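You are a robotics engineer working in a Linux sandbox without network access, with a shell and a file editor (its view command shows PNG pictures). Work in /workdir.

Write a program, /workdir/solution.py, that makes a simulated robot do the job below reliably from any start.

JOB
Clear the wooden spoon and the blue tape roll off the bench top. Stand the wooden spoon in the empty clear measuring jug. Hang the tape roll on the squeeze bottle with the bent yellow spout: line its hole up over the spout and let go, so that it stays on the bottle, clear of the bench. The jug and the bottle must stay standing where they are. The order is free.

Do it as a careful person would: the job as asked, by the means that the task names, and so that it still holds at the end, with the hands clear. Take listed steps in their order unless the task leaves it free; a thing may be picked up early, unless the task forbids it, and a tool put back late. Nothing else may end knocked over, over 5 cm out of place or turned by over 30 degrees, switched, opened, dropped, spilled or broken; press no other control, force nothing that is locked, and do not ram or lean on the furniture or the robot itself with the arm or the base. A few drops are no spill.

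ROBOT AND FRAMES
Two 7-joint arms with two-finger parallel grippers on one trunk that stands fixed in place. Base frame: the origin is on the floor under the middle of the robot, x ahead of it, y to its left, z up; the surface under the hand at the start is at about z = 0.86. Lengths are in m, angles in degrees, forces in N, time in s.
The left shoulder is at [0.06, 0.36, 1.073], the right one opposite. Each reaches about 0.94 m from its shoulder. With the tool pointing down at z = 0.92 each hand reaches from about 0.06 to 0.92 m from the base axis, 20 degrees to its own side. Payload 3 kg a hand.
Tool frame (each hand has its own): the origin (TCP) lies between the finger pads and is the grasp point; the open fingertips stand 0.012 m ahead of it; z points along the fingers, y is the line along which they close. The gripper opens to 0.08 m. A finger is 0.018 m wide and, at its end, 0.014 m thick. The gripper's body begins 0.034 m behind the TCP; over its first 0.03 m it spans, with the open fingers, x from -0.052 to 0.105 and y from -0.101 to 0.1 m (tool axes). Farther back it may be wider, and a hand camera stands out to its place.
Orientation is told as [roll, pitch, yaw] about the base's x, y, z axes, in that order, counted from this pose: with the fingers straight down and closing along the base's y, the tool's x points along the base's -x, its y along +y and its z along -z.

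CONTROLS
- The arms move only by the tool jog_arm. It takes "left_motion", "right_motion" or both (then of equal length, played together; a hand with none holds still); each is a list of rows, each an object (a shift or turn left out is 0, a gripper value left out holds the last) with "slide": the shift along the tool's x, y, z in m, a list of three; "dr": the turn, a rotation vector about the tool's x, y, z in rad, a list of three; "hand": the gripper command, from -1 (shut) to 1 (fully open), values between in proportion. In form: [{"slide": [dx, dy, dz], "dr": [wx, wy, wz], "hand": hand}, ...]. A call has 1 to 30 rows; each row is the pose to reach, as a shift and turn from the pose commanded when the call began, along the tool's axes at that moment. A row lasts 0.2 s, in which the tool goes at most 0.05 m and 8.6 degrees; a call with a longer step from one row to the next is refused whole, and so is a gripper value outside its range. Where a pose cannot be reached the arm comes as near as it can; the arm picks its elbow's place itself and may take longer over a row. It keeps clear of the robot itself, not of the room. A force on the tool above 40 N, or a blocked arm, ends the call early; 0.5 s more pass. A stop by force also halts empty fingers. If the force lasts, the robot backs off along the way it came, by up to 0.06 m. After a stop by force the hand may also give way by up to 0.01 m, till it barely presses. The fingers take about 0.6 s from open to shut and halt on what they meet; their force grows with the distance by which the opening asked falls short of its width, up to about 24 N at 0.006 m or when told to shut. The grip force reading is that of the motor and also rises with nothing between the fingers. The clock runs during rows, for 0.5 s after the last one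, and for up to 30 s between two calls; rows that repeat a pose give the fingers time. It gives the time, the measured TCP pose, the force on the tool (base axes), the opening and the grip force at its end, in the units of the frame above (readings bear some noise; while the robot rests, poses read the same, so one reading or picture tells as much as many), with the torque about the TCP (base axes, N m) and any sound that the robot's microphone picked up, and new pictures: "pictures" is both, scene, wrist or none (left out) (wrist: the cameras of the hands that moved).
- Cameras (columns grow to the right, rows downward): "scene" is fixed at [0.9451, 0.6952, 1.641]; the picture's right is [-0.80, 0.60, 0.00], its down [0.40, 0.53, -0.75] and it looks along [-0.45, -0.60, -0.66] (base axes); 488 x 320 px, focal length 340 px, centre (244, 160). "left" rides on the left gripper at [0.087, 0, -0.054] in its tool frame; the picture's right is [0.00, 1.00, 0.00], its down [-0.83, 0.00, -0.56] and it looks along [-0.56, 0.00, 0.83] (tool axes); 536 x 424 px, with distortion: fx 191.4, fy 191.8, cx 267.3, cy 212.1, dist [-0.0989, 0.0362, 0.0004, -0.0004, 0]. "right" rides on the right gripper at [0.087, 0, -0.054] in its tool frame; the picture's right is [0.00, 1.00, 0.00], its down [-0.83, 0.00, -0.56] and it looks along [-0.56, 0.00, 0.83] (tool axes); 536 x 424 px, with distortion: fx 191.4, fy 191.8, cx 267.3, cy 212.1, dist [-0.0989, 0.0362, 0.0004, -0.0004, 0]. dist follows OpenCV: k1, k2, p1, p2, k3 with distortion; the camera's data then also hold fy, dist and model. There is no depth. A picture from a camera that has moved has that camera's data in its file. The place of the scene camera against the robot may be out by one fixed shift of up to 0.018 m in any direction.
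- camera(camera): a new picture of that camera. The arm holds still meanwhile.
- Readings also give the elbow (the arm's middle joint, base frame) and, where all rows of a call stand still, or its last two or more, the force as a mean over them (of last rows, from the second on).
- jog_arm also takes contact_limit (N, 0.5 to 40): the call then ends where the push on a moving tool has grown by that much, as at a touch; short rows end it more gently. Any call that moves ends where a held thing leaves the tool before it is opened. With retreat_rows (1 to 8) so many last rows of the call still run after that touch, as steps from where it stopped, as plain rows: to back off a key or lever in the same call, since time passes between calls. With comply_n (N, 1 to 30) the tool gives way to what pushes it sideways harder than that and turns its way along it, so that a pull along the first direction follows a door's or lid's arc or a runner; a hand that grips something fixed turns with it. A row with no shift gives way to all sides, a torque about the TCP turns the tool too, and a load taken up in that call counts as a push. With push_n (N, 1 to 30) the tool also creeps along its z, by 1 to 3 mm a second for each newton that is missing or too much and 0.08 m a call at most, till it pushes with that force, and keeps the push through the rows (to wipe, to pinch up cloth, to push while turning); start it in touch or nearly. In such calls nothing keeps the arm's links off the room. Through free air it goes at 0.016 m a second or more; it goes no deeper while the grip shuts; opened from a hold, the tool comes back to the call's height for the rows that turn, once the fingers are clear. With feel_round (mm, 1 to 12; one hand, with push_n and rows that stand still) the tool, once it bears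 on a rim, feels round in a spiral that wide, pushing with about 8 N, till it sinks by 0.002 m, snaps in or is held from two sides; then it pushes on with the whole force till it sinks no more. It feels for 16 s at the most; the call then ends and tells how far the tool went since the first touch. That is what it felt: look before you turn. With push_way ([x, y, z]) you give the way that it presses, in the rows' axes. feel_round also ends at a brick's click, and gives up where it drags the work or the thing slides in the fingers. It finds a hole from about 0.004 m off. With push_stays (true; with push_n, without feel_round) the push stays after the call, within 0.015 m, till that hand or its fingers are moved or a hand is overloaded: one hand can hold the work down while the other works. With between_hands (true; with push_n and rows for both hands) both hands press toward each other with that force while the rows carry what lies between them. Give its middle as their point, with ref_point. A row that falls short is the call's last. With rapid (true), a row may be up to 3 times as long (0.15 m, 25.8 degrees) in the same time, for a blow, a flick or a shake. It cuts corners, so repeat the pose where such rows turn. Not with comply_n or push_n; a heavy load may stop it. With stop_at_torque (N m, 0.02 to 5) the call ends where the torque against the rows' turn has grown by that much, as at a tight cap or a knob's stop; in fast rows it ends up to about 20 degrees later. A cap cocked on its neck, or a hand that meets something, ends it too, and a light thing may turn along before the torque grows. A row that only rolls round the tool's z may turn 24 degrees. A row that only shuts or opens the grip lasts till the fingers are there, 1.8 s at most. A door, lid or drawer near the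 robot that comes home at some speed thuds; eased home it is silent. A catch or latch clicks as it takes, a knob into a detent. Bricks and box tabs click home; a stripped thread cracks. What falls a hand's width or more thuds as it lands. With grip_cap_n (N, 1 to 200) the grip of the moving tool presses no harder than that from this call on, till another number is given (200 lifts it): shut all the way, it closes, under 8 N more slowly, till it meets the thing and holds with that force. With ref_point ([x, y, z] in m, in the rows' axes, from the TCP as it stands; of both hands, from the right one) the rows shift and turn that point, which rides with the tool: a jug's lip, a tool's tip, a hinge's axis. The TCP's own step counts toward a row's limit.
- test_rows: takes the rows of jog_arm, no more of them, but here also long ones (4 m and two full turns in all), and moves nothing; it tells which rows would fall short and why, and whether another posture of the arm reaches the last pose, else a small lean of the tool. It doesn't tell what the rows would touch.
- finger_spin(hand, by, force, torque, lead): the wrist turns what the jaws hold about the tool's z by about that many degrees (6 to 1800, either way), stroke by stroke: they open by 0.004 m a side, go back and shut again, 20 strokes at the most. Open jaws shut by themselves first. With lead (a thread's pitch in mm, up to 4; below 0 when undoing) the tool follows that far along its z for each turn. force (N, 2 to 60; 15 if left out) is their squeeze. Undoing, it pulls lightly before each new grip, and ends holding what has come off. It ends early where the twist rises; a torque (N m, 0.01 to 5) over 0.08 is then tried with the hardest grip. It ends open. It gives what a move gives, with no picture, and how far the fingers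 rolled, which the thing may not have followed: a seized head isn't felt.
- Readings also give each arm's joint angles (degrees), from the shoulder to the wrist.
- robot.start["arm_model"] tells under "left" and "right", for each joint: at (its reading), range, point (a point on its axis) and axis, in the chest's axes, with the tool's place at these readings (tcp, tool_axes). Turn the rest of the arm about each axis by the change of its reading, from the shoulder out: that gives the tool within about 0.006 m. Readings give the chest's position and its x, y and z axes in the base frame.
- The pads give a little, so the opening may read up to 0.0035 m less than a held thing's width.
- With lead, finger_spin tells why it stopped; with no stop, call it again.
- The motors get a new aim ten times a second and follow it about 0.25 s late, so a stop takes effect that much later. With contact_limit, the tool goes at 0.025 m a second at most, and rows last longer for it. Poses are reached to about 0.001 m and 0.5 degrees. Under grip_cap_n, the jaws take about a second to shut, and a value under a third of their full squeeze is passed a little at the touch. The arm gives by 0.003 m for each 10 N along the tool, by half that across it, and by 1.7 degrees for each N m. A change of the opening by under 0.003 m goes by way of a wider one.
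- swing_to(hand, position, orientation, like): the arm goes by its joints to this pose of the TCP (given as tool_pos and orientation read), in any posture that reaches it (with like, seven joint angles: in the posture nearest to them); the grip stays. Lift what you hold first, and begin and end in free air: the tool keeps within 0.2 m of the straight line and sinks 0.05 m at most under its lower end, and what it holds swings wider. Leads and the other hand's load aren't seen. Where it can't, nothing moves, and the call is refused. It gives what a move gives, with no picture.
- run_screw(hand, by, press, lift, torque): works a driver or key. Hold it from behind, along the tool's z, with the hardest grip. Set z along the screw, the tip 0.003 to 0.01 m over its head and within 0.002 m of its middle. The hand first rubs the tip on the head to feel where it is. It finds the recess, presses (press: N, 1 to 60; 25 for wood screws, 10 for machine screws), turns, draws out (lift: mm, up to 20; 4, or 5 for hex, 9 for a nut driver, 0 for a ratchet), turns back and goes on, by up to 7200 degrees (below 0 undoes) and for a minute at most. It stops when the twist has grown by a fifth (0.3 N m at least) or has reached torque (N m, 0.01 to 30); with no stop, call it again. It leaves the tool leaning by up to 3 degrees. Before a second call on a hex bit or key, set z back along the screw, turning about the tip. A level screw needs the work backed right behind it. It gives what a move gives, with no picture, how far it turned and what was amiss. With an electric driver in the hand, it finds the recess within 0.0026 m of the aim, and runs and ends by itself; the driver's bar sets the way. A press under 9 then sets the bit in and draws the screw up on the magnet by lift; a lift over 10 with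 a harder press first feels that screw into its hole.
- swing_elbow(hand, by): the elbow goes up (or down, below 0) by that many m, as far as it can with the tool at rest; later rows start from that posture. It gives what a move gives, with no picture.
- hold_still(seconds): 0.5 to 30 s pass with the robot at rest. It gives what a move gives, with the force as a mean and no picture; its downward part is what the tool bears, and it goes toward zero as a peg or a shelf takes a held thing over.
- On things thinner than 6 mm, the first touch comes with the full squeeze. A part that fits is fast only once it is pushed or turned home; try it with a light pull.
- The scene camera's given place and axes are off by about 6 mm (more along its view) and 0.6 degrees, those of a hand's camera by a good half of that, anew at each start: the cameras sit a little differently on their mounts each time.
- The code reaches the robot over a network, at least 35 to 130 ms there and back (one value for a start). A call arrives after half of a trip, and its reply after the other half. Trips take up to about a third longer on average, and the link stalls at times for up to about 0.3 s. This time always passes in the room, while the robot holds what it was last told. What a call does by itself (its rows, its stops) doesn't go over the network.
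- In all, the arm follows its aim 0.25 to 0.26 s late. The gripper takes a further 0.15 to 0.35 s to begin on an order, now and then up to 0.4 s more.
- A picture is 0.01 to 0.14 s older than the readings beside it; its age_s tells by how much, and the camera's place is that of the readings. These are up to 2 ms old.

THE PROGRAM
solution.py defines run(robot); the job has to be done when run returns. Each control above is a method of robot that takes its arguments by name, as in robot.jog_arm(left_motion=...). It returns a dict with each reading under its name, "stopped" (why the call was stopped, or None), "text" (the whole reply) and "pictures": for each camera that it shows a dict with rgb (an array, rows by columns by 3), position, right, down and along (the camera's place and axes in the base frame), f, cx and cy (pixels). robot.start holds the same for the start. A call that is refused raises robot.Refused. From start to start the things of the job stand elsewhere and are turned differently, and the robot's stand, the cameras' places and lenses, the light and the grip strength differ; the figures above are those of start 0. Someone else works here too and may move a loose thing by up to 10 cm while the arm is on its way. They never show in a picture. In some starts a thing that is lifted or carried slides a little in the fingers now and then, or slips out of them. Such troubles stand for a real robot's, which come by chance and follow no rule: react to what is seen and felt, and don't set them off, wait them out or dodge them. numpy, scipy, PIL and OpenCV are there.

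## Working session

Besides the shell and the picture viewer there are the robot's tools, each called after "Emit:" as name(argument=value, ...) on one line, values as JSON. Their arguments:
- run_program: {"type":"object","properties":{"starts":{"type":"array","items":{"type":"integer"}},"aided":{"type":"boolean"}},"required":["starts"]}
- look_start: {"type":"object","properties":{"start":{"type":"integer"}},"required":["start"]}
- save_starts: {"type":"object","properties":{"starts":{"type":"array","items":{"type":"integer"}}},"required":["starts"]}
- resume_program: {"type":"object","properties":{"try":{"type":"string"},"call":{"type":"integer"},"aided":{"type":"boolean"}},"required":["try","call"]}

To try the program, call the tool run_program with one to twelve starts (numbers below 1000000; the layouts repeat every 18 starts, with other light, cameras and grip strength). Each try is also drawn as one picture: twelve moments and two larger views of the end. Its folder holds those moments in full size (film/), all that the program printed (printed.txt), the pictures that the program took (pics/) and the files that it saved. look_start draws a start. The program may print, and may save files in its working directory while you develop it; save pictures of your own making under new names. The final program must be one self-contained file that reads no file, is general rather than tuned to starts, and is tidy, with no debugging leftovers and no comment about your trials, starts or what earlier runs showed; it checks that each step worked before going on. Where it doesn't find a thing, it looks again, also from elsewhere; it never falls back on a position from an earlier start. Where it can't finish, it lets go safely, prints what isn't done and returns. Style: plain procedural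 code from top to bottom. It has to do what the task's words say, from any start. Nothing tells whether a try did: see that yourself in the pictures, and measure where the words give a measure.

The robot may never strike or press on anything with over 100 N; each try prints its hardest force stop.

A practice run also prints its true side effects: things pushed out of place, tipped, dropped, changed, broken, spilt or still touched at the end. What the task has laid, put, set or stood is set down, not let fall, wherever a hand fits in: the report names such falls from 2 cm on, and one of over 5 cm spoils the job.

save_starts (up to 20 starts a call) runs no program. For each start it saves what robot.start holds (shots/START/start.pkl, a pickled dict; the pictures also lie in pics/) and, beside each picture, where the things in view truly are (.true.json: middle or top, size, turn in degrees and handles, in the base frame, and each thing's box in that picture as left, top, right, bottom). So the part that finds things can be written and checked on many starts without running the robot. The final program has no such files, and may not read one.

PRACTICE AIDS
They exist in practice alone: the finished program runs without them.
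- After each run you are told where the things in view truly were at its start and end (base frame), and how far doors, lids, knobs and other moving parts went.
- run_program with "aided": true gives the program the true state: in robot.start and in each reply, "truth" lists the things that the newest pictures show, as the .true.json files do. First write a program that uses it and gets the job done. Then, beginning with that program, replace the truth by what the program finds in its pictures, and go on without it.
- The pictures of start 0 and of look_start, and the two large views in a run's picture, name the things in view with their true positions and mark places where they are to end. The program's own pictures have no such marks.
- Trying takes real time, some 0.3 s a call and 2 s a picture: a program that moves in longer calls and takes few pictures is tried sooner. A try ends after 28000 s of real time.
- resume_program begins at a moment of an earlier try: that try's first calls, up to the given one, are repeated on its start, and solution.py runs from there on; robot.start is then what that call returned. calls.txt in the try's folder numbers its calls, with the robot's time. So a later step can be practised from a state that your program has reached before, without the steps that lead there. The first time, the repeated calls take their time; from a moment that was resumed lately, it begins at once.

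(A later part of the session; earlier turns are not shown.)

```bash
cd /workdir && cat src/a_head.py src/b_vision.py
```

```text
"""Stand the wooden spoon in the measuring jug and hang the tape roll on the squeeze bottle.

Lengths are in metres and angles in degrees. A pose is a pair (position, rotation matrix).
"""
import itertools

import cv2
import numpy as np
from scipy import ndimage, optimize
from scipy.spatial.distance import cdist
from scipy.spatial.transform import Rotation, Slerp

BENCH = 0.86
UP = np.array([0.0, 0.0, 1.0])
TOOL_DOWN = np.diag([-1.0, 1.0, -1.0])
CAMERA = np.array([0.087, 0.0, -0.054])
HANDS = {'left': 1, 'right': -1}
WORK_AREA = (0.30, 1.05, -0.75, 0.75)
PARKED = np.array([0.35, 0.62, 1.27])
CLUTTER_CELL, CLUTTER_HEIGHT, TIGHT = 0.006, 0.2, 1.5

ELBOW_UP = np.array([0.0, 25.0, 0.0, 95.0, 0.0, 60.0, 0.0])
JOINT_MARGIN, STRAIGHTEST_ELBOW, MOST_FOLDED_WRIST = 6, 36, 140
# Balls that cover the forearm: distance back from the wrist, distance to the side, radius.
FOREARM = np.array([[0.0, 0.0, 0.06], [0.0, 0.075, 0.06], [0.06, 0.09, 0.036], [0.12, 0.085, 0.036],
                    [0.18, 0.05, 0.05], [0.22, 0.0, 0.06], [0.3, 0.0, 0.06]])

# Spoon: x runs from its middle to the tip of the bowl.
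SPOON_HALF = 0.1495
# Jug: the origin is under the middle of its rim, x points to the pouring lip.
RIM_RADIUS, RIM_HEIGHT = 0.0545, 0.109
# Tape roll: the origin is its middle, z is its axis.
TAPE_OUTER, TAPE_CORE, TAPE_HALF, TAPE_WALL = 0.0595, 0.0408, 0.0095, 0.0478
# Bottle: the origin is under its axis, x points along the spout; rows are (x, z, radius).
SPOUT = np.array([[0.0, 0.166, 0.003], [0.0, 0.193, 0.003], [0.004, 0.203, 0.003],
                  [0.014, 0.2075, 0.003], [0.029, 0.206, 0.003], [0.040, 0.200, 0.003],
                  [0.050, 0.189, 0.0026], [0.065, 0.171, 0.0013]])

# Ways for the roll onto the bottle: first its front edge dips under the tip of the spout, then
# its back comes down over the cap. Rows are (tilt, mm along the spout, mm above the bench).
# Steep ways leave more room round the spout, flat ones ask less of the arm's reach.
THREADINGS = [
    (0, [(20, 50, 265), (50, 66, 230), (58, 64, 202), (62, 48, 192), (62, 30, 192), (48, 20, 188), (36, 20, 182), (28, 22, 176), (24, 25, 172)]),
    (1.5, [(20, 50, 265), (38, 60, 230), (42, 60, 206), (50, 52, 196), (50, 40, 192), (50, 28, 188), (44, 20, 186), (32, 22, 178), (24, 25, 172)]),
    (5, [(20, 50, 265), (34, 56, 224), (38, 54, 206), (40, 42, 194), (40, 30, 186), (36, 22, 182), (32, 22, 178), (28, 22, 176), (24, 25, 172)])]

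# Each thing's way home is gone in stages: (first pose, end, pace), with a look before each.
STAGES = {'spoon': [(0, 2, 0.012), (2, 3, 0.008), (3, 4, 0.006)],
          'tape': [(0, 2, 0.012), (2, 4, 0.008), (4, 7, 0.007), (7, 9, 0.006), (8, 9, 0.006)]}
HOMES = {'spoon': 'jug', 'tape': 'bottle'}
ATTEMPTS = 10
REGRIP_COST = 14

# Least scores at which a thing counts as seen, and as seen so well that no search is needed.
SURE = {'spoon': 0.25, 'tape': 0.35, 'bottle': 0.22, 'jug': 0.13}
CLEAR = {'spoon': 0.45, 'tape': 0.6, 'bottle': 0.35, 'jug': 0.25}
LEAST_SHOWN = {'spoon': 0.2, 'tape': 0.2, 'bottle': 0.65, 'jug': 0.55}
OPEN_TO_PICK = {'spoon': 0.04, 'tape': 0.05}
OPEN_TO_LEAVE = {'spoon': 0.04, 'tape': 0.032}
LEAST_WIDTH = {'spoon': 0.006, 'tape': 0.012}


# ---------------------------------------------------------------- geometry

def turn(axis, degrees):
    return Rotation.from_euler(axis, degrees, degrees=True).as_matrix()


def turn_by(vector):
    return Rotation.from_rotvec(vector).as_matrix()


def rotation_vector(matrix):
    return Rotation.from_matrix(matrix).as_rotvec()


def heading(vector):
    return np.degrees(np.arctan2(vector[1], vector[0]))


def placed(pose, points):
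    return pose[0] + np.asarray(points) @ pose[1].T


def compose(outer, inner):
    return placed(outer, inner[0]), outer[1] @ inner[1]


def inverse(pose):
    return -pose[0] @ pose[1], pose[1].T


def standing(x, y, yaw, z=BENCH):
    return np.array([x, y, z]), turn('z', yaw)


def shifted(pose, shift):
    return pose[0] + shift, pose[1]


def apart(first, second):
    """Distance and angle between two poses."""
    return (np.linalg.norm(first[0] - second[0]),
            np.degrees(np.linalg.norm(rotation_vector(first[1].T @ second[1]))))


def stacked(poses):
    return np.array([pose[0] for pose in poses]), np.array([pose[1] for pose in poses])


def around(pose, reach):
    return pose[0][0] - reach, pose[0][0] + reach, pose[0][1] - reach, pose[0][1] + reach


def circle(radius, z, count=32, x=0.0):
    angle = np.linspace(0, 2 * np.pi, count, endpoint=False)
    return np.stack([x + radius * np.cos(angle), radius * np.sin(angle), np.full(count, z)], 1)


def ball(centre, radius):
    ways = np.array([w for w in itertools.product((-1, 0, 1), repeat=3) if any(w)], float)
    return np.asarray(centre) + radius * ways / np.linalg.norm(ways, axis=1, keepdims=True)




def spoon_in_jug(toward, lean, tip):
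    """The spoon in the jug's frame, bowl down, its handle leaning toward a heading."""
    spin = turn('z', toward + 180) @ turn('y', 90 - lean)
    return turn('z', toward) @ tip - SPOON_HALF * spin[:, 0], spin


def tape_on_bottle(tilt, x, z, spin=0):
    """The roll in the bottle's frame, front edge down by tilt; x and z are in mm."""
    return np.array([x, 0, z]) / 1000, turn('y', tilt) @ turn('z', spin)
# ---------------------------------------------------------------- pictures

def project(view, points):
    """Pixel coordinates of points; those outside the lens's field land off the picture."""
    local = (points - view['position']) @ view['axes']
    depth = np.maximum(local[..., 2], 1e-3)
    x, y = local[..., 0] / depth, local[..., 1] / depth
    k1, k2, p1, p2, k3 = view['dist']
    r2 = np.minimum(x * x + y * y, 6.0)
    gain = 1 + r2 * (k1 + r2 * (k2 + r2 * k3))
    u = x * gain + 2 * p1 * x * y + p2 * (r2 + 2 * x * x)
    v = y * gain + 2 * p2 * x * y + p1 * (r2 + 2 * y * y)
    return np.clip(np.stack([u, v], -1) * view['focal'] + view['centre'], -2000, 2000)


def sample(image, pixels):
    return ndimage.map_coordinates(image, [pixels[..., 1], pixels[..., 0]], order=1)


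def ramp(values, low, high):
    return np.clip((values - low) / (high - low), 0, 1).astype(np.float32)


def moved_view(view, pose):
    return {**view, 'position': placed(pose, view['position']), 'axes': pose[1] @ view['axes']}


def gripper_shapes(width):
    """Corner points, in the tool frame, of convex pieces that cover the fingers and the body."""
    pieces = [[(0, 0.013), (0.015, 0.013), (0.015, -0.006), (0, -0.006)],
              [(0.007, -0.004), (0.016, -0.004), (0.029, -0.021), (0.029, -0.04), (0.013, -0.04)]]
    fingers = [[[x, side * (width / 2 + y), z] for y, z in piece for x in (-0.0105, 0.0105)]
               for piece in pieces for side in (-1, 1)]
    body = [[[0.021, y + dy, z] for dy in (0, 0.02) for z in (-0.034, -0.07)] for y in np.arange(-0.1, 0.09, 0.02)]
    return fingers + body


def held_shapes(name, pose):
    """Convex pieces that cover a held thing, with a little to spare."""
    if name == 'spoon':
        return [placed(pose, ball([0, 0, 0], 0.002)[:, None] + part[1]).reshape(-1, 3) for part in spoon_parts()]
    section = np.array([circle(r, z, 24) for r in (0.036, 0.0615) for z in (-0.011, 0.011)])
    return [placed(pose, section[:, [k - 1, k]]).reshape(-1, 3) for k in range(24)]


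def blank(view, shapes):
    for shape in shapes:
        hull = cv2.convexHull(project(view, np.array(shape)).astype(np.float32))
        cv2.fillConvexPoly(view['valid'], np.round(hull).astype(np.int32), 0.0)


def make_view(picture):
    """Camera model and colour maps of a picture; colours count from the bench's own."""
    view = {'position': np.array(picture['position'], float),
            'axes': np.stack([picture[k] for k in ('right', 'down', 'along')], 1),
            'focal': np.array([picture['f'], picture.get('fy', picture['f'])]),
            'centre': np.array([picture['cx'], picture['cy']]) - 0.5,
            'dist': picture.get('dist', np.zeros(5))}
    log = np.log(cv2.GaussianBlur(picture['rgb'].astype(np.float32), (0, 0), 0.6) + 6)
    red, blue, light = log[..., 0] - log[..., 1], log[..., 2] - log[..., 1], log[..., 1]
    wood = (red > 0.02) & (red < 0.3) & (blue < -0.2) & (blue > -0.65)
    if wood.sum() < 500:
        wood[:] = True
    wood &= light >= np.median(light[wood])
    red, blue, light = (c - np.median(c[wood]) for c in (red, blue, light))
    cool = blue - red
    disc = cv2.getStructuringElement(cv2.MORPH_ELLIPSE, (7, 7))
    line = np.maximum(cv2.morphologyEx(light, cv2.MORPH_BLACKHAT, disc),
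                      cv2.morphologyEx(light, cv2.MORPH_TOPHAT, disc))
    view['tape'] = ramp(cool, 0.55, 1.0) * ramp(light - blue, -1.0, -1.25)
    view['grey'] = ramp(cool, 0.08, 0.32) * ramp(cool, 0.9, 0.7) * ramp(light, -1.2, -0.9)
    view['yellow'] = ramp(-blue, 0.06, 0.3) * ramp(red, 0.15, 0.08)
    view['spoon'] = ramp(red, 0.02, 0.095) * ramp(red, 0.4, 0.3) * ramp(blue, -0.3, -0.18)
    view['dark'] = ramp(light, -0.35, -1.1)
    view['black'] = ramp(cv2.erode(light, np.ones((3, 3))), -1.0, -1.4)
    view['line'] = ramp(line, 0.03, 0.3)
    view['bare'] = ramp(cool, 0.28, 0.2) * ramp(red, 0.3, 0.2) * ramp(light, -0.8, -0.6)
    view['valid'] = np.ones(light.shape, np.float32)
    return view


def plan_view(views, name, z, area, cell):
    """One colour map of several views, laid onto the level plane at height z."""
    xs, ys = np.arange(area[0], area[1], cell), np.arange(area[2], area[3], cell)
    points = np.stack(np.meshgrid(xs, ys, [z], indexing='ij'), -1)[:, :, 0]
    total, weight = 0.0, 0.0
    for view in views:
        pixels = project(view, points)
        seen = sample(view['valid'], pixels) / np.sum((points - view['position']) ** 2, -1)
        total, weight = total + seen * sample(view[name], pixels), weight + seen
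    return (total / np.maximum(weight, 1e-6)).astype(np.float32)


def stencil(inside, outside, cell):
    """A filter that gives the mean over the inside points less the mean over the outside ones."""
    half = int(np.abs(np.vstack([inside, outside])[:, :2]).max() / cell) + 2
    kernel = np.zeros((2 * half + 1, 2 * half + 1), np.float32)
    for points, sign in ((inside, 1), (outside, -1)):
        index = np.round(points[:, :2] / cell).astype(int) + half
        np.add.at(kernel, tuple(index.T), sign / len(points))
    return kernel


def matched(plan, inside, outside, cell):
    return cv2.filter2D(plan, -1, stencil(inside, outside, cell), borderType=cv2.BORDER_CONSTANT)


def peaks(scores, area, cell, count):
    """Places (x, y, score, index) of the highest separate peaks of a score map."""
    index = np.argwhere(scores == ndimage.maximum_filter(scores, int(0.04 / cell)))
    index = index[np.argsort(-scores[tuple(index.T)])[:count]]
    return [(area[0] + i * cell, area[2] + j * cell, scores[i, j], (i, j)) for i, j in index]


def outline_score(views, parts, pose, reach, least=0.4):
    """Mean colour contrast across the outlines of a thing's convex parts.

    A part is (colour map, points, sign, number of samples); reach is in pixels. Hidden
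    stretches are left out of the mean, as long as the least share of the outline shows.
    """
    total, seen, count = 0.0, 0.0, 0
    for view in views:
        for name, points, sign, samples in parts:
            hull = cv2.convexHull(project(view, placed(pose, points)).astype(np.float32))[:, 0]
            hull = np.vstack([hull, hull[:1]])
            run = np.append(0, np.cumsum(np.linalg.norm(np.diff(hull, axis=0), axis=1)))
            count += samples
            if len(hull) < 4 or np.abs(hull).max() >= 2000:
                continue
            start = run[np.argmin(hull[:, 0] + 0.37 * hull[:, 1])]
            at = (start + np.linspace(0, run[-1], samples, endpoint=False)[:, None] + [-1, 0, 1]) % run[-1]
            edge = np.stack([np.interp(at, run, hull[:, k]) for k in (0, 1)], -1)
            normal = (edge[:, 2] - edge[:, 0])[:, ::-1] * [1, -1]
            normal /= np.linalg.norm(normal, axis=1, keepdims=True) + 1e-9
            pixels = edge[:, 1] + reach * np.array([-1, -0.4, 0.4, 1])[:, None, None] * normal
            weight = sample(view['valid'], pixels).min(0)
            total += sign * weight @ ([0.5, 0.5, -0.5, -0.5] @ sample(view[name], pixels))
            seen += weight.sum()
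    return total / max(seen, least * count)


def climb(score, start, steps, reaches):
    """Maximise score(values, reach), from a wide reach to a narrow one."""
    values, steps = np.array(start, float), np.array(steps, float)
    for reach in reaches:
        simplex = np.vstack([np.zeros(len(values)), np.eye(len(values)) * reach / reaches[0]])
        best = optimize.minimize(lambda d: -score(values + d * steps, reach), simplex[0], method='Nelder-Mead',
                                 options={'initial_simplex': simplex, 'xatol': 0.02, 'fatol': 1e-3,
                                          'maxfev': 70 * len(values)})
        values = values + best.x * steps
    return values, -best.fun


# ---------------------------------------------------------------- finding the things

def spoon_parts():
    bowl = np.vstack([circle(1.0, 0.0) * [0.044, 0.0238, 0] + [0.1055, 0, 0.005],
                      circle(1.0, 0.0) * [0.034, 0.012, 0] + [0.102, 0, -0.004]])
    handle = np.vstack([ball([-0.1435, 0, 0], 0.0061), ball([0.066, 0, 0], 0.0049)])
    return [('spoon', handle, 1, 90), ('spoon', bowl, 1, 50)]


def tape_parts(face=1):
    outer = np.vstack([circle(TAPE_OUTER, z, 48) for z in (-TAPE_HALF, TAPE_HALF)])
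    return [('tape', outer, 1, 80), ('tape', circle(TAPE_CORE, face * TAPE_HALF, 48), -1, 60)]


def bottle_parts():
    profile = [(0.034, 0.0), (0.037, 0.005), (0.037, 0.103), (0.0345, 0.116), (0.029, 0.129), (0.021, 0.142)]
    parts = [('grey', np.vstack([circle(r, z) for r, z in profile]), 1, 60),
             ('yellow', np.vstack([circle(0.0212, z) for z in (0.143, 0.164)]), 1, 60)]
    balls = [ball([x, 0, z], r) for x, z, r in SPOUT]
    for piece in ((0, 1), (3, 4), (5, 6, 7)):
        parts.append(('yellow', np.vstack([balls[k] for k in piece]), 1, 14 * len(piece)))
    return parts


def refit(views, name, guess):
    """Pose and score of a thing that rests on the bench close to the guess."""
    if name == 'jug':
        return fit_jug(views, *guess[0][:2], heading(guess[1][:, 0]))
    parts = {'spoon': spoon_parts, 'tape': tape_parts, 'bottle': bottle_parts}[name]()
    freedoms = [[0.005, 0, 0, 0, 0, 0], [0, 0.005, 0, 0, 0, 0], [0, 0, 0, 0, 0, 4]]
    return fit_free(views, parts, guess, np.array(freedoms[:2] if name == 'tape' else freedoms))


def find_spoon(views, area):
    cell, z = 0.003, BENCH + 0.006
    plan = plan_view(views, 'spoon', z, area, cell)
    axis = np.outer(np.linspace(-0.14, 0.055, 40), [1, 0, 0])
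    oval = circle(1.0, 0.0, 20)
    inside = np.vstack([axis, oval * [0.033, 0.016, 0] + [0.106, 0, 0]])
    outside = np.vstack([axis + [0, 0.016, 0], axis - [0, 0.016, 0], oval * [0.055, 0.034, 0] + [0.106, 0, 0]])
    yaws = np.arange(0, 360, 4)
    scores = np.array([matched(plan, inside @ turn('z', a).T, outside @ turn('z', a).T, cell) for a in yaws])
    fits = [refit(views, 'spoon', standing(x, y, yaws[scores[:, i, j].argmax()], z))
            for x, y, _, (i, j) in peaks(scores.max(0), area, cell, 2)]
    return max(fits, key=lambda fit: fit[1])


def find_tape(views, area):
    cell = 0.003
    plan = plan_view(views, 'tape', BENCH + 2 * TAPE_HALF, area, cell)
    scores = matched(plan, circle(0.05, 0), np.vstack([circle(0.028, 0), circle(0.08, 0)]), cell)
    x, y, _, _ = peaks(scores, area, cell, 1)[0]
    return refit(views, 'tape', standing(x, y, 0, BENCH + TAPE_HALF))


def spout_heading(views, x, y):
    """The heading at which the arch of the spout stands out most in yellow."""
    line = np.array([[np.interp(t, range(len(SPOUT)), SPOUT[:, k]) for k in (0, 1)] for t in np.linspace(2.5, 7, 20)])
    yaws = np.arange(0, 360, 2)
    points = np.stack([x + np.outer(np.cos(np.radians(yaws)), line[:, 0]),
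                       y + np.outer(np.sin(np.radians(yaws)), line[:, 0]),
                       BENCH + np.tile(line[:, 1], (len(yaws), 1))], -1)
    total = 0.0
    for view in views:
        thin = cv2.morphologyEx(view['yellow'], cv2.MORPH_TOPHAT, np.ones((13, 13), np.uint8))
        total = total + sample(cv2.GaussianBlur(thin * view['valid'], (0, 0), 1.5), project(view, points)).mean(1)
    return yaws[np.argmax(total)]


def find_bottle(views, area):
    cell = 0.004
    body = sum(plan_view(views, 'grey', BENCH + z, area, cell) for z in (0.01, 0.04, 0.07)) / 3
    cap = plan_view(views, 'yellow', BENCH + 0.154, area, cell)
    scores = matched(cap, circle(0.012, 0), circle(0.042, 0), cell) * (0.3 + cv2.blur(body, (9, 9)))
    fits = [fit_free(views, bottle_parts()[:2], standing(x, y, 0), 0.005 * np.eye(6)[:2])
            for x, y, _, _ in peaks(scores, area, cell, 3)]
    x, y, _ = max(fits, key=lambda fit: fit[1])[0][0]
    return refit(views, 'bottle', standing(x, y, spout_heading(views, x, y)))


def rim_score(views, x, y, reach):
    """How clearly the jug's rim shows as a thin line around (x, y)."""
    total, seen = 0.0, 0.0
    radii = RIM_RADIUS + 0.001 * np.array([-reach / 2, 0, reach / 2, -9, 9])
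    points = radii[:, None, None] * circle(1.0, 0, 72) + [x, y, BENCH + RIM_HEIGHT]
    for view in views:
        pixels = project(view, points)
        weight = sample(view['valid'], pixels).min(0)
        line = sample(view['line'], pixels)
        total, seen = total + weight @ (line[:3].mean(0) - line[3:].mean(0)), seen + weight.sum()
    return total / max(seen, 36 * len(views))


def fit_jug(views, x, y, yaw):
    (x, y), score = climb(lambda v, reach: rim_score(views, *v, reach), [x, y], [0.003, 0.003], [5, 2])
    return standing(x, y, yaw), score


def find_jug(views, area):
    """The best rim that has a dark handle beside it and bare bench under it."""
    cell = 0.002
    plan = cv2.GaussianBlur(plan_view(views, 'line', BENCH + RIM_HEIGHT, area, cell), (0, 0), 0.8)
    scores = matched(plan, circle(RIM_RADIUS, 0, 120),
                     np.vstack([circle(RIM_RADIUS + d, 0, 120) for d in (-0.01, 0.01)]), cell)
    yaws = np.arange(0, 360, 5)
    handle = np.array([[[-0.086, 0, z] for z in (0.04, 0.06, 0.08, 0.095)] @ turn('z', a).T for a in yaws])
    fits = []
    for x, y, _, _ in peaks(scores, area, cell, 5):
        (foot, _), score = fit_jug(views, x, y, 0)
        dark = np.mean([sample(v['dark'], project(v, foot + handle)).mean(1) for v in views], 0)
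        on_bench = np.mean([sample(v['bare'], project(v, foot + circle(0.05, 0))) for v in views])
        fits.append(((foot, turn('z', yaws[np.argmax(dark)])), score * (1 + dark.max()) / 2 * (0.3 + 0.7 * on_bench)))
    return max(fits, key=lambda fit: fit[1])


def find_standing_spoon(views, jug):
    """The spoon with its tip in the jug and its handle leaning over the rim."""
    def pose(values):
        toward, lean, x, y = values
        return compose(jug, spoon_in_jug(toward, lean, [x, y, 0.005]))

    def score(values, reach):
        return outline_score(views, spoon_parts()[:1], pose(values), reach)

    guess = max(([toward, 37, -0.028, 0] for toward in range(0, 360, 3)), key=lambda values: score(values, 6))
    values, best = climb(score, guess, [3, 3, 0.004, 0.004], [6, 2.5])
    plausible = 20 < values[1] < 50 and np.hypot(*values[2:]) < 0.05
    return pose(values), best * plausible


def find_hanging_tape(views, bottle):
    """The roll round the bottle's neck, at one of the slants at which it can come to rest."""
    fits = []
    for tilt, x, z in ((46, 17, 144), (25, 20, 165), (20, 0, 125), (0, 0, 112)):
        guess = compose(bottle, tape_on_bottle(tilt, x, z))
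        pose, score = fit_free(views, tape_parts(), guess, np.eye(6)[:5] * [0.005, 0.005, 0.005, 8, 8, 0])
        height = (pose[0] - bottle[0]) @ pose[1][:, 2] / pose[1][2, 2]
        threaded = np.linalg.norm(bottle[0] + height * UP - pose[0]) < 0.045 and 0.06 < pose[0][2] - BENCH < 0.2
        fits.append((pose, score * threaded))
    return max(fits, key=lambda fit: fit[1])


def fit_free(views, parts, guess, freedoms, reaches=(8, 2.5)):
    """Refine a pose along the given freedoms, each a row (shift, turn) in the thing's own axes."""
    def pose(values):
        change = values @ freedoms
        return compose(guess, (change[:3], turn_by(np.radians(change[3:]))))

    values, score = climb(lambda v, reach: outline_score(views, parts, pose(v), reach),
                          np.zeros(len(freedoms)), np.ones(len(freedoms)), reaches)
    return pose(values), score


def silhouette(view, parts, pose):
    mask = np.zeros(view['valid'].shape, np.uint8)
    for _, points, sign, _ in parts:
        hull = cv2.convexHull(project(view, placed(pose, points)).astype(np.float32))
        cv2.fillConvexPoly(mask, np.round(16 * hull).astype(np.int32), 255 * (sign > 0), cv2.LINE_AA, 4)
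    return mask


def fit_held(view, name, last):
    """Pose of a held thing in the tool frame, from the area that its colour fills.

    Between flat pads it can slide and swivel, but hardly shift or turn in any other way.
    """
    parts = spoon_parts() if name == 'spoon' else tape_parts()
    evidence = (2 * view[name] - 1) * view['valid'] / (1 + np.vdot(silhouette(view, parts, last), view['valid']))

    def pose(values):
        along, deeper, swivel, aside, askew = values
        change = [along, aside, deeper], turn('z' if name == 'spoon' else 'x', askew)
        return compose((np.zeros(3), turn('y', swivel)), compose(last, change))

    def score(values, _):
        doubt = abs(values[0]) + ((values[1] / 0.02) ** 2 if name == 'spoon' else 0)
        return np.vdot(silhouette(view, parts, pose(values)), evidence) - doubt

    guesses = [(along, 0, swivel, 0, 0) for along in (-0.012, 0, 0.012) for swivel in range(-42, 43, 6)]
    values, best = climb(score, max(guesses, key=lambda v: score(v, 0)), [0.006, 0.002, 3, 0.001, 1], [2, 1])
    return pose(values), best


def camera_error(views):
    """How far a hand's camera sits from its given place, from where it shows the open pads."""
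    pads = [('dark', np.array([[x, side * y, z] for x in (-0.009, 0.009) for y in (0.0404, 0.0494)
                               for z in (-0.0046, 0.012)]), 1, 60) for side in (-1, 1)]
    pose, score = fit_free(views, pads, (np.zeros(3), np.eye(3)), 0.003 * np.eye(6)[:3], [12, 5, 2])
    return -pose[0] if score > 0.3 else np.zeros(3)
```

```bash
cd /workdir && cat src/c_arm.py src/d_move.py
```

```text
# ---------------------------------------------------------------- the arm's model

def arm_model(start, hand):
    """Joint points and axes of one arm in the base frame, at the joint angles 'at'."""
    model = start['arm_model'][hand]
    chest = np.array(start['chest position']), np.array(start['chest axes']).T
    axes = np.array(model['axis']) @ chest[1].T
    tool = Rotation.from_matrix(chest[1] @ np.array(model['tool_axes']).T).as_matrix()
    return {'hand': hand, 'at': np.array(model['at']), 'range': np.array(model['range']).T,
            'points': placed(chest, model['point']), 'axes': axes / np.linalg.norm(axes, axis=1, keepdims=True),
            'tool': (placed(chest, model['tcp']), tool)}


def arm_frames(arm, joints):
    """Joint points, joint axes and tool poses for rows of joint angles."""
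    angles = np.radians(joints - arm['at'])
    shift, spin = np.zeros((len(joints), 3)), np.tile(np.eye(3), (len(joints), 1, 1))
    points, axes = [], []
    for point, axis, angle in zip(arm['points'], arm['axes'], angles.T):
        points.append(shift + spin @ point)
        axes.append(spin @ axis)
        spin = spin @ turn_by(np.outer(angle, axis))
        shift = points[-1] - spin @ point
    return np.stack(points, 1), np.stack(axes, 1), (shift + spin @ arm['tool'][0], spin @ arm['tool'][1])


def solve_arm(arm, seeds, targets, rounds):
    """Joint angles near the seeds that bring the tool to the targets, and by how much they miss."""
    low, high = arm['range'] + [[JOINT_MARGIN], [-JOINT_MARGIN]]
    low[3] = STRAIGHTEST_ELBOW
    joints = np.array(seeds, float)
    for left in range(rounds, -1, -1):
        points, axes, tool = arm_frames(arm, joints)
        error = np.hstack([targets[0] - tool[0], 0.2 * rotation_vector(targets[1] @ tool[1].transpose(0, 2, 1))])
        miss = np.linalg.norm(error, axis=1)
        if not left or miss.max() < 1e-4:
            return joints, miss
        effect = np.concatenate([np.cross(axes, tool[0][:, None] - points), 0.2 * axes], 2)
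        wish = (effect @ error[..., None])[..., 0]
        effect[((joints <= low) & (wish < 0)) | ((joints >= high) & (wish > 0))] = 0
        damping = (1e-4 + 0.02 * miss)[:, None, None] * np.eye(6)
        step = (effect @ np.linalg.solve(effect.transpose(0, 2, 1) @ effect + damping, error[..., None]))[..., 0]
        step = np.degrees(step) / np.maximum(1, np.abs(step).max(1, keepdims=True) / 0.4)
        joints = np.clip(joints + step, low, high)


def first_guesses(arm, places):
    """Three elbow-up postures facing each place, with the wrist rolled differently."""
    toward = places - arm['points'][0]
    joints = np.tile(ELBOW_UP, (3, len(places), 1))
    joints[..., 0] = heading(toward.T) * arm['axes'][0, 2]
    joints[..., 6] = arm['range'][:, 6].mean() + np.array([[-110], [0], [110]])
    return joints.reshape(-1, 7)


# ---------------------------------------------------------------- keeping clear

def balls(points, radius):
    points = np.reshape(points, (-1, 3))
    return np.column_stack([points, np.broadcast_to(radius, len(points))])


def box_balls(low, high, radius):
    sides = [np.linspace(a + radius, b - radius, 1 + int(np.ceil((b - a - 2 * radius) / (1.9 * radius) - 1e-6)))
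             for a, b in zip(low, high)]
    return balls(list(itertools.product(*sides)), radius)


def hand_balls():
    """The gripper's body, its camera and the wrist, as balls in the tool frame."""
    return np.vstack([box_balls((-0.022, -0.103, -0.075), (0.022, 0.103, -0.034), 0.0125),
                      box_balls((-0.028, -0.103, -0.125), (0.028, 0.103, -0.069), 0.028),
                      box_balls((-0.054, -0.021, -0.091), (-0.024, 0.021, -0.044), 0.015),
                      box_balls((0.03, -0.021, -0.091), (0.109, 0.021, -0.047), 0.015),
                      balls([[0, y, -0.13] for y in (-0.065, 0.065)], 0.028),
                      balls([[0, 0, z] for z in (-0.145, -0.2, -0.24)], 0.055)])


def thing_balls(name, pose):
    if name == 'spoon':
        shape = [balls(np.outer(np.linspace(-0.144, 0.066, 15), [1, 0, 0]), 0.006),
                 balls([[x, y, 0.002] for x in (0.087, 0.107, 0.127) for y in (-0.013, 0.013)] + [[0.14, 0, 0.002]], 0.009)]
    elif name == 'tape':
        shape = [balls(circle(0.049, 0, 20), 0.011)]
    elif name == 'jug':
        shape = [balls(circle(0.05, RIM_HEIGHT - 0.007, 24), 0.008), balls([0, 0, 0.055], 0.05),
                 balls([[-0.086, 0, z] for z in (0.035, 0.055, 0.075, 0.096)] + [[-0.068, 0, 0.096], [0.063, 0, 0.1]], 0.011)]
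    else:
        spout = np.array([np.interp(np.arange(0, 7.1, 0.5), range(len(SPOUT)), column) for column in SPOUT.T]).T
        shape = [balls([[0, 0, z] for z in (0.03, 0.055, 0.08, 0.106)], 0.037), balls([0, 0, 0.145], 0.0215),
                 balls(circle(0.0155, 0.159, 10), 0.007), balls(np.insert(spout[:, :2], 1, 0, axis=1), spout[:, 2])]
    shape = np.vstack(shape)
    return balls(placed(pose, shape[:, :3]), shape[:, 3])


def finger_balls(width):
    return np.array([[0, side * (width / 2 + y), z, radius]
                     for side in (-1, 1) for y, z, radius in ((0.007, 0.003, 0.009), (0.015, -0.021, 0.013))])


def load_balls(job, hand):
    """The fingers and what they hold, as balls in the tool frame."""
    fingers, held = finger_balls(opening(job, hand)), job['held']
    return np.vstack([fingers, thing_balls(held['name'], held['pose'])]) if held else fingers


def arm_balls(arm, joints, carried):
    """Centres (a row for each posture) and radii of the balls that cover forearm, hand and load."""
    points, axes, tool = arm_frames(arm, joints)
    forearm = np.sign((arm['points'][3] - arm['points'][4]) @ arm['axes'][4]) * axes[:, 4]
    on_forearm = points[:, None, 4] + FOREARM[:, :1] * forearm[:, None] - FOREARM[:, 1:2] * axes[:, None, 5]
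    on_tool = np.vstack([hand_balls(), carried])
    centres = tool[0][:, None] + on_tool[:, :3] @ tool[1].transpose(0, 2, 1)
    return np.concatenate([on_forearm, centres], 1), np.append(FOREARM[:, 2], on_tool[:, 3])


def signed_distance(solid):
    return CLUTTER_CELL * (ndimage.distance_transform_edt(~solid) - ndimage.distance_transform_edt(solid))


def map_clutter(views, things):
    """Two grids of distances over the bench, from whatever is on it besides the things of the job.

    The first is from the places that look black from every side, and so are solid. The second is
    from the whole space above any covered part of the bench, which may or may not be.
    """
    sides = [np.arange(*ends, CLUTTER_CELL) for ends in (WORK_AREA[:2], WORK_AREA[2:], (BENCH, BENCH + 0.3))]
    points = np.stack(np.meshgrid(*sides, indexing='ij'), -1)
    seen, solid, covered = 0, True, True
    for view in views:
        pixels = project(view, points)
        shown = sample(view['valid'], pixels) > 0.9
        seen = seen + shown
        solid = solid & ~(shown & (sample(view['black'], pixels) < 0.5))
        covered = covered & ~(shown[..., :1] & (sample(view['bare'], pixels[:, :, :1]) > 0.5))
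    for pose in things.values():
        seen *= np.linalg.norm(points[:, :, :1, :2] - pose[0][:2], axis=-1) > 0.068
    heights = sides[2] - BENCH
    covered = ndimage.binary_opening(covered & (seen[..., :1] > 0), np.ones((2, 2, 1)))
    covered = ndimage.binary_closing(covered, np.ones((5, 5, 1)))
    solid &= seen > 2
    solid &= ndimage.binary_propagation(solid & (heights < 0.03), mask=ndimage.binary_dilation(solid, iterations=2))
    solid[0, 0, 0] = True
    return signed_distance(solid), signed_distance(solid | (covered & (heights < CLUTTER_HEIGHT)))


def clutter_room(job, points):
    cells = np.moveaxis(points - [WORK_AREA[0], WORK_AREA[2], BENCH], -1, 0) / CLUTTER_CELL
    return np.array([ndimage.map_coordinates(grid, cells, order=1, mode='nearest') for grid in job['clutter']])


def crowding(job, hand, joints, carried, ignored):
    """For each posture, a cost for coming near anything, and the least gap to a known thing."""
    other = 'left' if hand == 'right' else 'right'
    centres, radii = arm_balls(job['arms'][other], joint_angles(job, other)[None], np.zeros((0, 4)))
    solids = np.vstack([balls(centres[0], radii + 0.03)[radii > 0.025]]
                       + [thing_balls(name, pose) for name, pose in job['things'].items() if name not in ignored])
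    centres, radii = arm_balls(job['arms'][hand], joints, carried)
    gap = np.array([(cdist(row, solids[:, :3]) - solids[:, 3]).min(1) for row in centres]) - radii
    black, doubtful = clutter_room(job, centres) - radii
    above = centres[..., 2] - BENCH - radii
    cost = 0.0
    for room, margin, weight in ((gap, 0.04, 3), (above, 0.015, 3), (black, 0.025, 6), (np.maximum(doubtful, 0), 0.025, 6)):
        lack = np.maximum(1 - room / margin, 0)
        cost = cost + weight * (lack.max(1) ** 2 + 5 * (lack ** 2).mean(1))
    return cost, gap.min(1)


def best_path(job, hand, paths, costs, carried, ignored):
    """Of equally long lists of tool poses: the cheapest one's cost, its number and its first posture."""
    arm = job['arms'][hand]
    joints = first_guesses(arm, np.array([path[0][0] for path in paths]))
    numbers = np.tile(np.arange(len(paths)), 3)
    postures = np.zeros((len(numbers), 0, 7))
    for step in range(len(paths[0])):
        joints, miss = solve_arm(arm, joints, stacked([paths[n][step] for n in numbers]), 12 if step else 40)
        postures = np.concatenate([postures, joints[:, None]], 1)[miss < 0.001]
        joints, numbers = joints[miss < 0.001], numbers[miss < 0.001]
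        if not len(numbers):
            return np.inf, None, None
    cost, gap = crowding(job, hand, postures.reshape(-1, 7), carried, ignored)
    cost = np.where(gap > 0, cost, np.inf).reshape(len(numbers), -1).max(1) + np.asarray(costs)[numbers]
    slack = np.minimum(postures - arm['range'][0], arm['range'][1] - postures)
    slack[..., 3] = np.minimum(slack[..., 3], postures[..., 3] - STRAIGHTEST_ELBOW + 10)
    slack[..., 5] = np.minimum(slack[..., 5], MOST_FOLDED_WRIST - postures[..., 5])
    cost += 3 * (np.maximum(1 - slack / 30, 0) ** 2).max(1).sum(1)
    cost += (np.abs(postures[..., [2, 4]]).max(1) ** 2).sum(1) / 100 ** 2
    cost += np.abs(postures[:, 0] - joint_angles(job, hand)).max(1) / 400
    best = np.argmin(cost)
    return cost[best], numbers[best], postures[best, 0]


def best_crossing(job, hand, goal):
    """Postures that lead from the present one to the goal, and how crowded each of them is."""
    arm = job['arms'][hand]
    ends = []
    for joints in (joint_angles(job, hand), goal):
        place, spin = (part[0] for part in arm_frames(arm, joints[None])[2])
        inward = (arm['points'][0] - place) * [1, 1, 0]
        lifts = [(place + up * UP + back * inward, spin) for up in (0.07, 0.15, 0.25) for back in (0, 0.12)]
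        raised = solve_arm(arm, np.tile(joints, (len(lifts), 1)), stacked(lifts), 15)[0]
        ends.append([np.linspace(joints, via, 5) for via in [joints, *raised]])
    routes = np.array([np.vstack([out, np.linspace(out[-1], into[-1], 16)[1:-1], into[::-1]])
                       for out in ends[0] for into in ends[1]])
    cost, gap = crowding(job, hand, routes.reshape(-1, 7), load_balls(job, hand), ())
    cost = (cost + 100 * (gap < 0.005)).reshape(len(routes), -1)
    steps = np.abs(np.diff(routes, axis=1)).max(2)
    best = np.argmin((steps * (0.01 + 0.1 * (cost[:, 1:] + cost[:, :-1]))).sum(1))
    return routes[best], cost[best]


def viewing_posture(job, hand, posture, name):
    """A posture near the given one from which the camera sees a thing past the fingers' load."""
    arm, view = job['arms'][hand], job['held']['view']
    place, spin = (part[0] for part in arm_frames(arm, posture[None])[2])
    shifts = np.vstack([circle(reach, 0.02, 12) for reach in (0.07, 0.11, 0.15)])
    joints = solve_arm(arm, np.tile(posture, (len(shifts), 1)), stacked([(place + s, spin) for s in shifts]), 20)[0]
    points = thing_balls(name, job['things'][name])[:, :3]
    room = np.minimum(ndimage.distance_transform_edt(np.pad(view['valid'][20:-20, 20:-20], 20)) / 30, 1)
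    shown = [sample(room, project(view, placed(inverse(tool), points))).mean()
             for tool in zip(*arm_frames(arm, joints)[2])]
    cost = crowding(job, hand, joints, load_balls(job, hand), ())[0]
    return joints[np.argmax(shown - 0.1 * cost - 0.5 * np.linalg.norm(shifts, axis=1))]


# ---------------------------------------------------------------- moving and looking

class Setback(Exception):
    """A step did not work; the hand backs out and the job goes on from what is then seen."""


def tool_pose(job, hand):
    return np.array(job['now'][hand + '_tool_pos']), turn('xyz', job['now'][hand + '_orientation']) @ TOOL_DOWN


def joint_angles(job, hand):
    return np.array(job['now'][hand + '_joint angles'])


def opening(job, hand):
    return job['now'][hand + '_gripper_width']


def jog(job, hand, rows, **options):
    job['now'] = job['robot'].jog_arm(**{hand + '_motion': rows}, **options)


def set_opening(job, hand, width):
    jog(job, hand, [{'hand': width / 0.04 - 1}] * 2)


def as_rows(start, poses):
    steps = [compose(inverse(start), pose) for pose in poses]
    return [{'slide': place.tolist(), 'dr': rotation_vector(spin).tolist()} for place, spin in steps]


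def follow(job, hand, poses, pace, slack=0.005, **options):
    """Move the tool through the poses, by at most pace metres a row, easing in and out."""
    poses = [tool_pose(job, hand), *poses]
    lengths = [max(far, angle / 170, 1e-6) / pace for far, angle in map(apart, poses, poses[1:])]
    marks = np.append(0, np.cumsum(lengths))
    places, spins = stacked(poses)
    spins = Slerp(marks, Rotation.from_matrix(spins))
    cuts = np.linspace(0, marks[-1], int(marks[-1] / 24) + 2)
    for begin, end in zip(cuts, cuts[1:]):
        count = int(end - begin) + 3
        speeds = np.minimum(np.minimum(np.arange(1, count + 1), np.arange(count, 0, -1)), 3)
        at = np.minimum(begin + (end - begin) * np.cumsum(speeds) / speeds.sum(), end)
        way = zip(np.array([np.interp(at, marks, column) for column in places.T]).T, spins(at).as_matrix())
        rows = as_rows(tool_pose(job, hand), way)
        jog(job, hand, rows + rows[-1:], **options)
        check_hold(job)
        if job['now']['stopped']:
            break
    far, angle = apart(tool_pose(job, hand), poses[-1])
    if far > slack + 0.02 * apart(poses[0], poses[-1])[0] or angle > 3:
        raise Setback(f'the {hand} hand ended {far:.3f} m and {angle:.0f} degrees short of its aim')


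def check_hold(job):
    held = job['held']
    if held and opening(job, held['hand']) < LEAST_WIDTH[held['name']]:
        job['held'], job['surveyed'] = None, False
        raise Setback(f"the {held['name']} is not in the fingers")


def travel(job, hand, goal):
    """Take the arm to a posture by the clearest way, and feel along where even that is tight."""
    route, cost = best_crossing(job, hand, goal)
    poses = list(zip(*arm_frames(job['arms'][hand], route)[2]))
    for tight, steps in itertools.groupby(range(1, len(route)), lambda step: cost[step] > TIGHT):
        if tight:
            follow(job, hand, [poses[step] for step in steps], 0.005, contact_limit=6)
        else:
            follow(job, hand, [poses[step] for step in steps], 0.03 if job['held'] else 0.042)


def settle_elbow(job, hand, posture):
    """The arm places its elbow itself; put it where the plan has found room for it."""
    if np.abs(joint_angles(job, hand) - posture).max() > 12:
        job['now'] = job['robot'].swing_to(hand=hand, position=job['now'][hand + '_tool_pos'],
                                           orientation=job['now'][hand + '_orientation'], like=posture.tolist())
        check_hold(job)


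def travel_near(job, hand, pose):
    """Take the tool to a pose in free air, or as near to it as the arm reaches."""
    arm = job['arms'][hand]
    if apart(tool_pose(job, hand), pose)[0] > 0.02:
        travel(job, hand, solve_arm(arm, first_guesses(arm, pose[0][None])[1:2], stacked([pose]), 40)[0][0])


def park(job, hand):
    travel_near(job, hand, (PARKED * [1, HANDS[hand], 1], TOOL_DOWN))


def wrist_view(job, hand, reply):
    """The wrist picture of a reply as a view, with its camera placed in the tool frame."""
    tool = tool_pose(job, hand)
    view = moved_view(make_view(reply['pictures'][hand]), inverse(tool))
    return {**view, 'hand': hand, 'tool': tool, 'opening': opening(job, hand)}


def take_view(job, hand):
    return wrist_view(job, hand, job['robot'].camera(camera=hand))


def corrected(job, view):
    """The view from where its camera truly sits, without the gripper."""
    view = {**view, 'position': view['position'] + job['camera_error'][view['hand']], 'valid': view['valid'].copy()}
    blank(view, gripper_shapes(view['opening']))
    return view


def look(job, hand):
    """A new wrist view in the base frame; a held thing is measured in the fingers and blanked."""
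    view = corrected(job, take_view(job, hand))
    held = job['held']
    if held:
        pose, score = fit_held(view, held['name'], held['pose'])
        if score > SURE[held['name']]:
            held['pose'] = pose
        blank(view, held_shapes(held['name'], held['pose']))
        held['view'] = view
    return moved_view(view, view['tool'])
```

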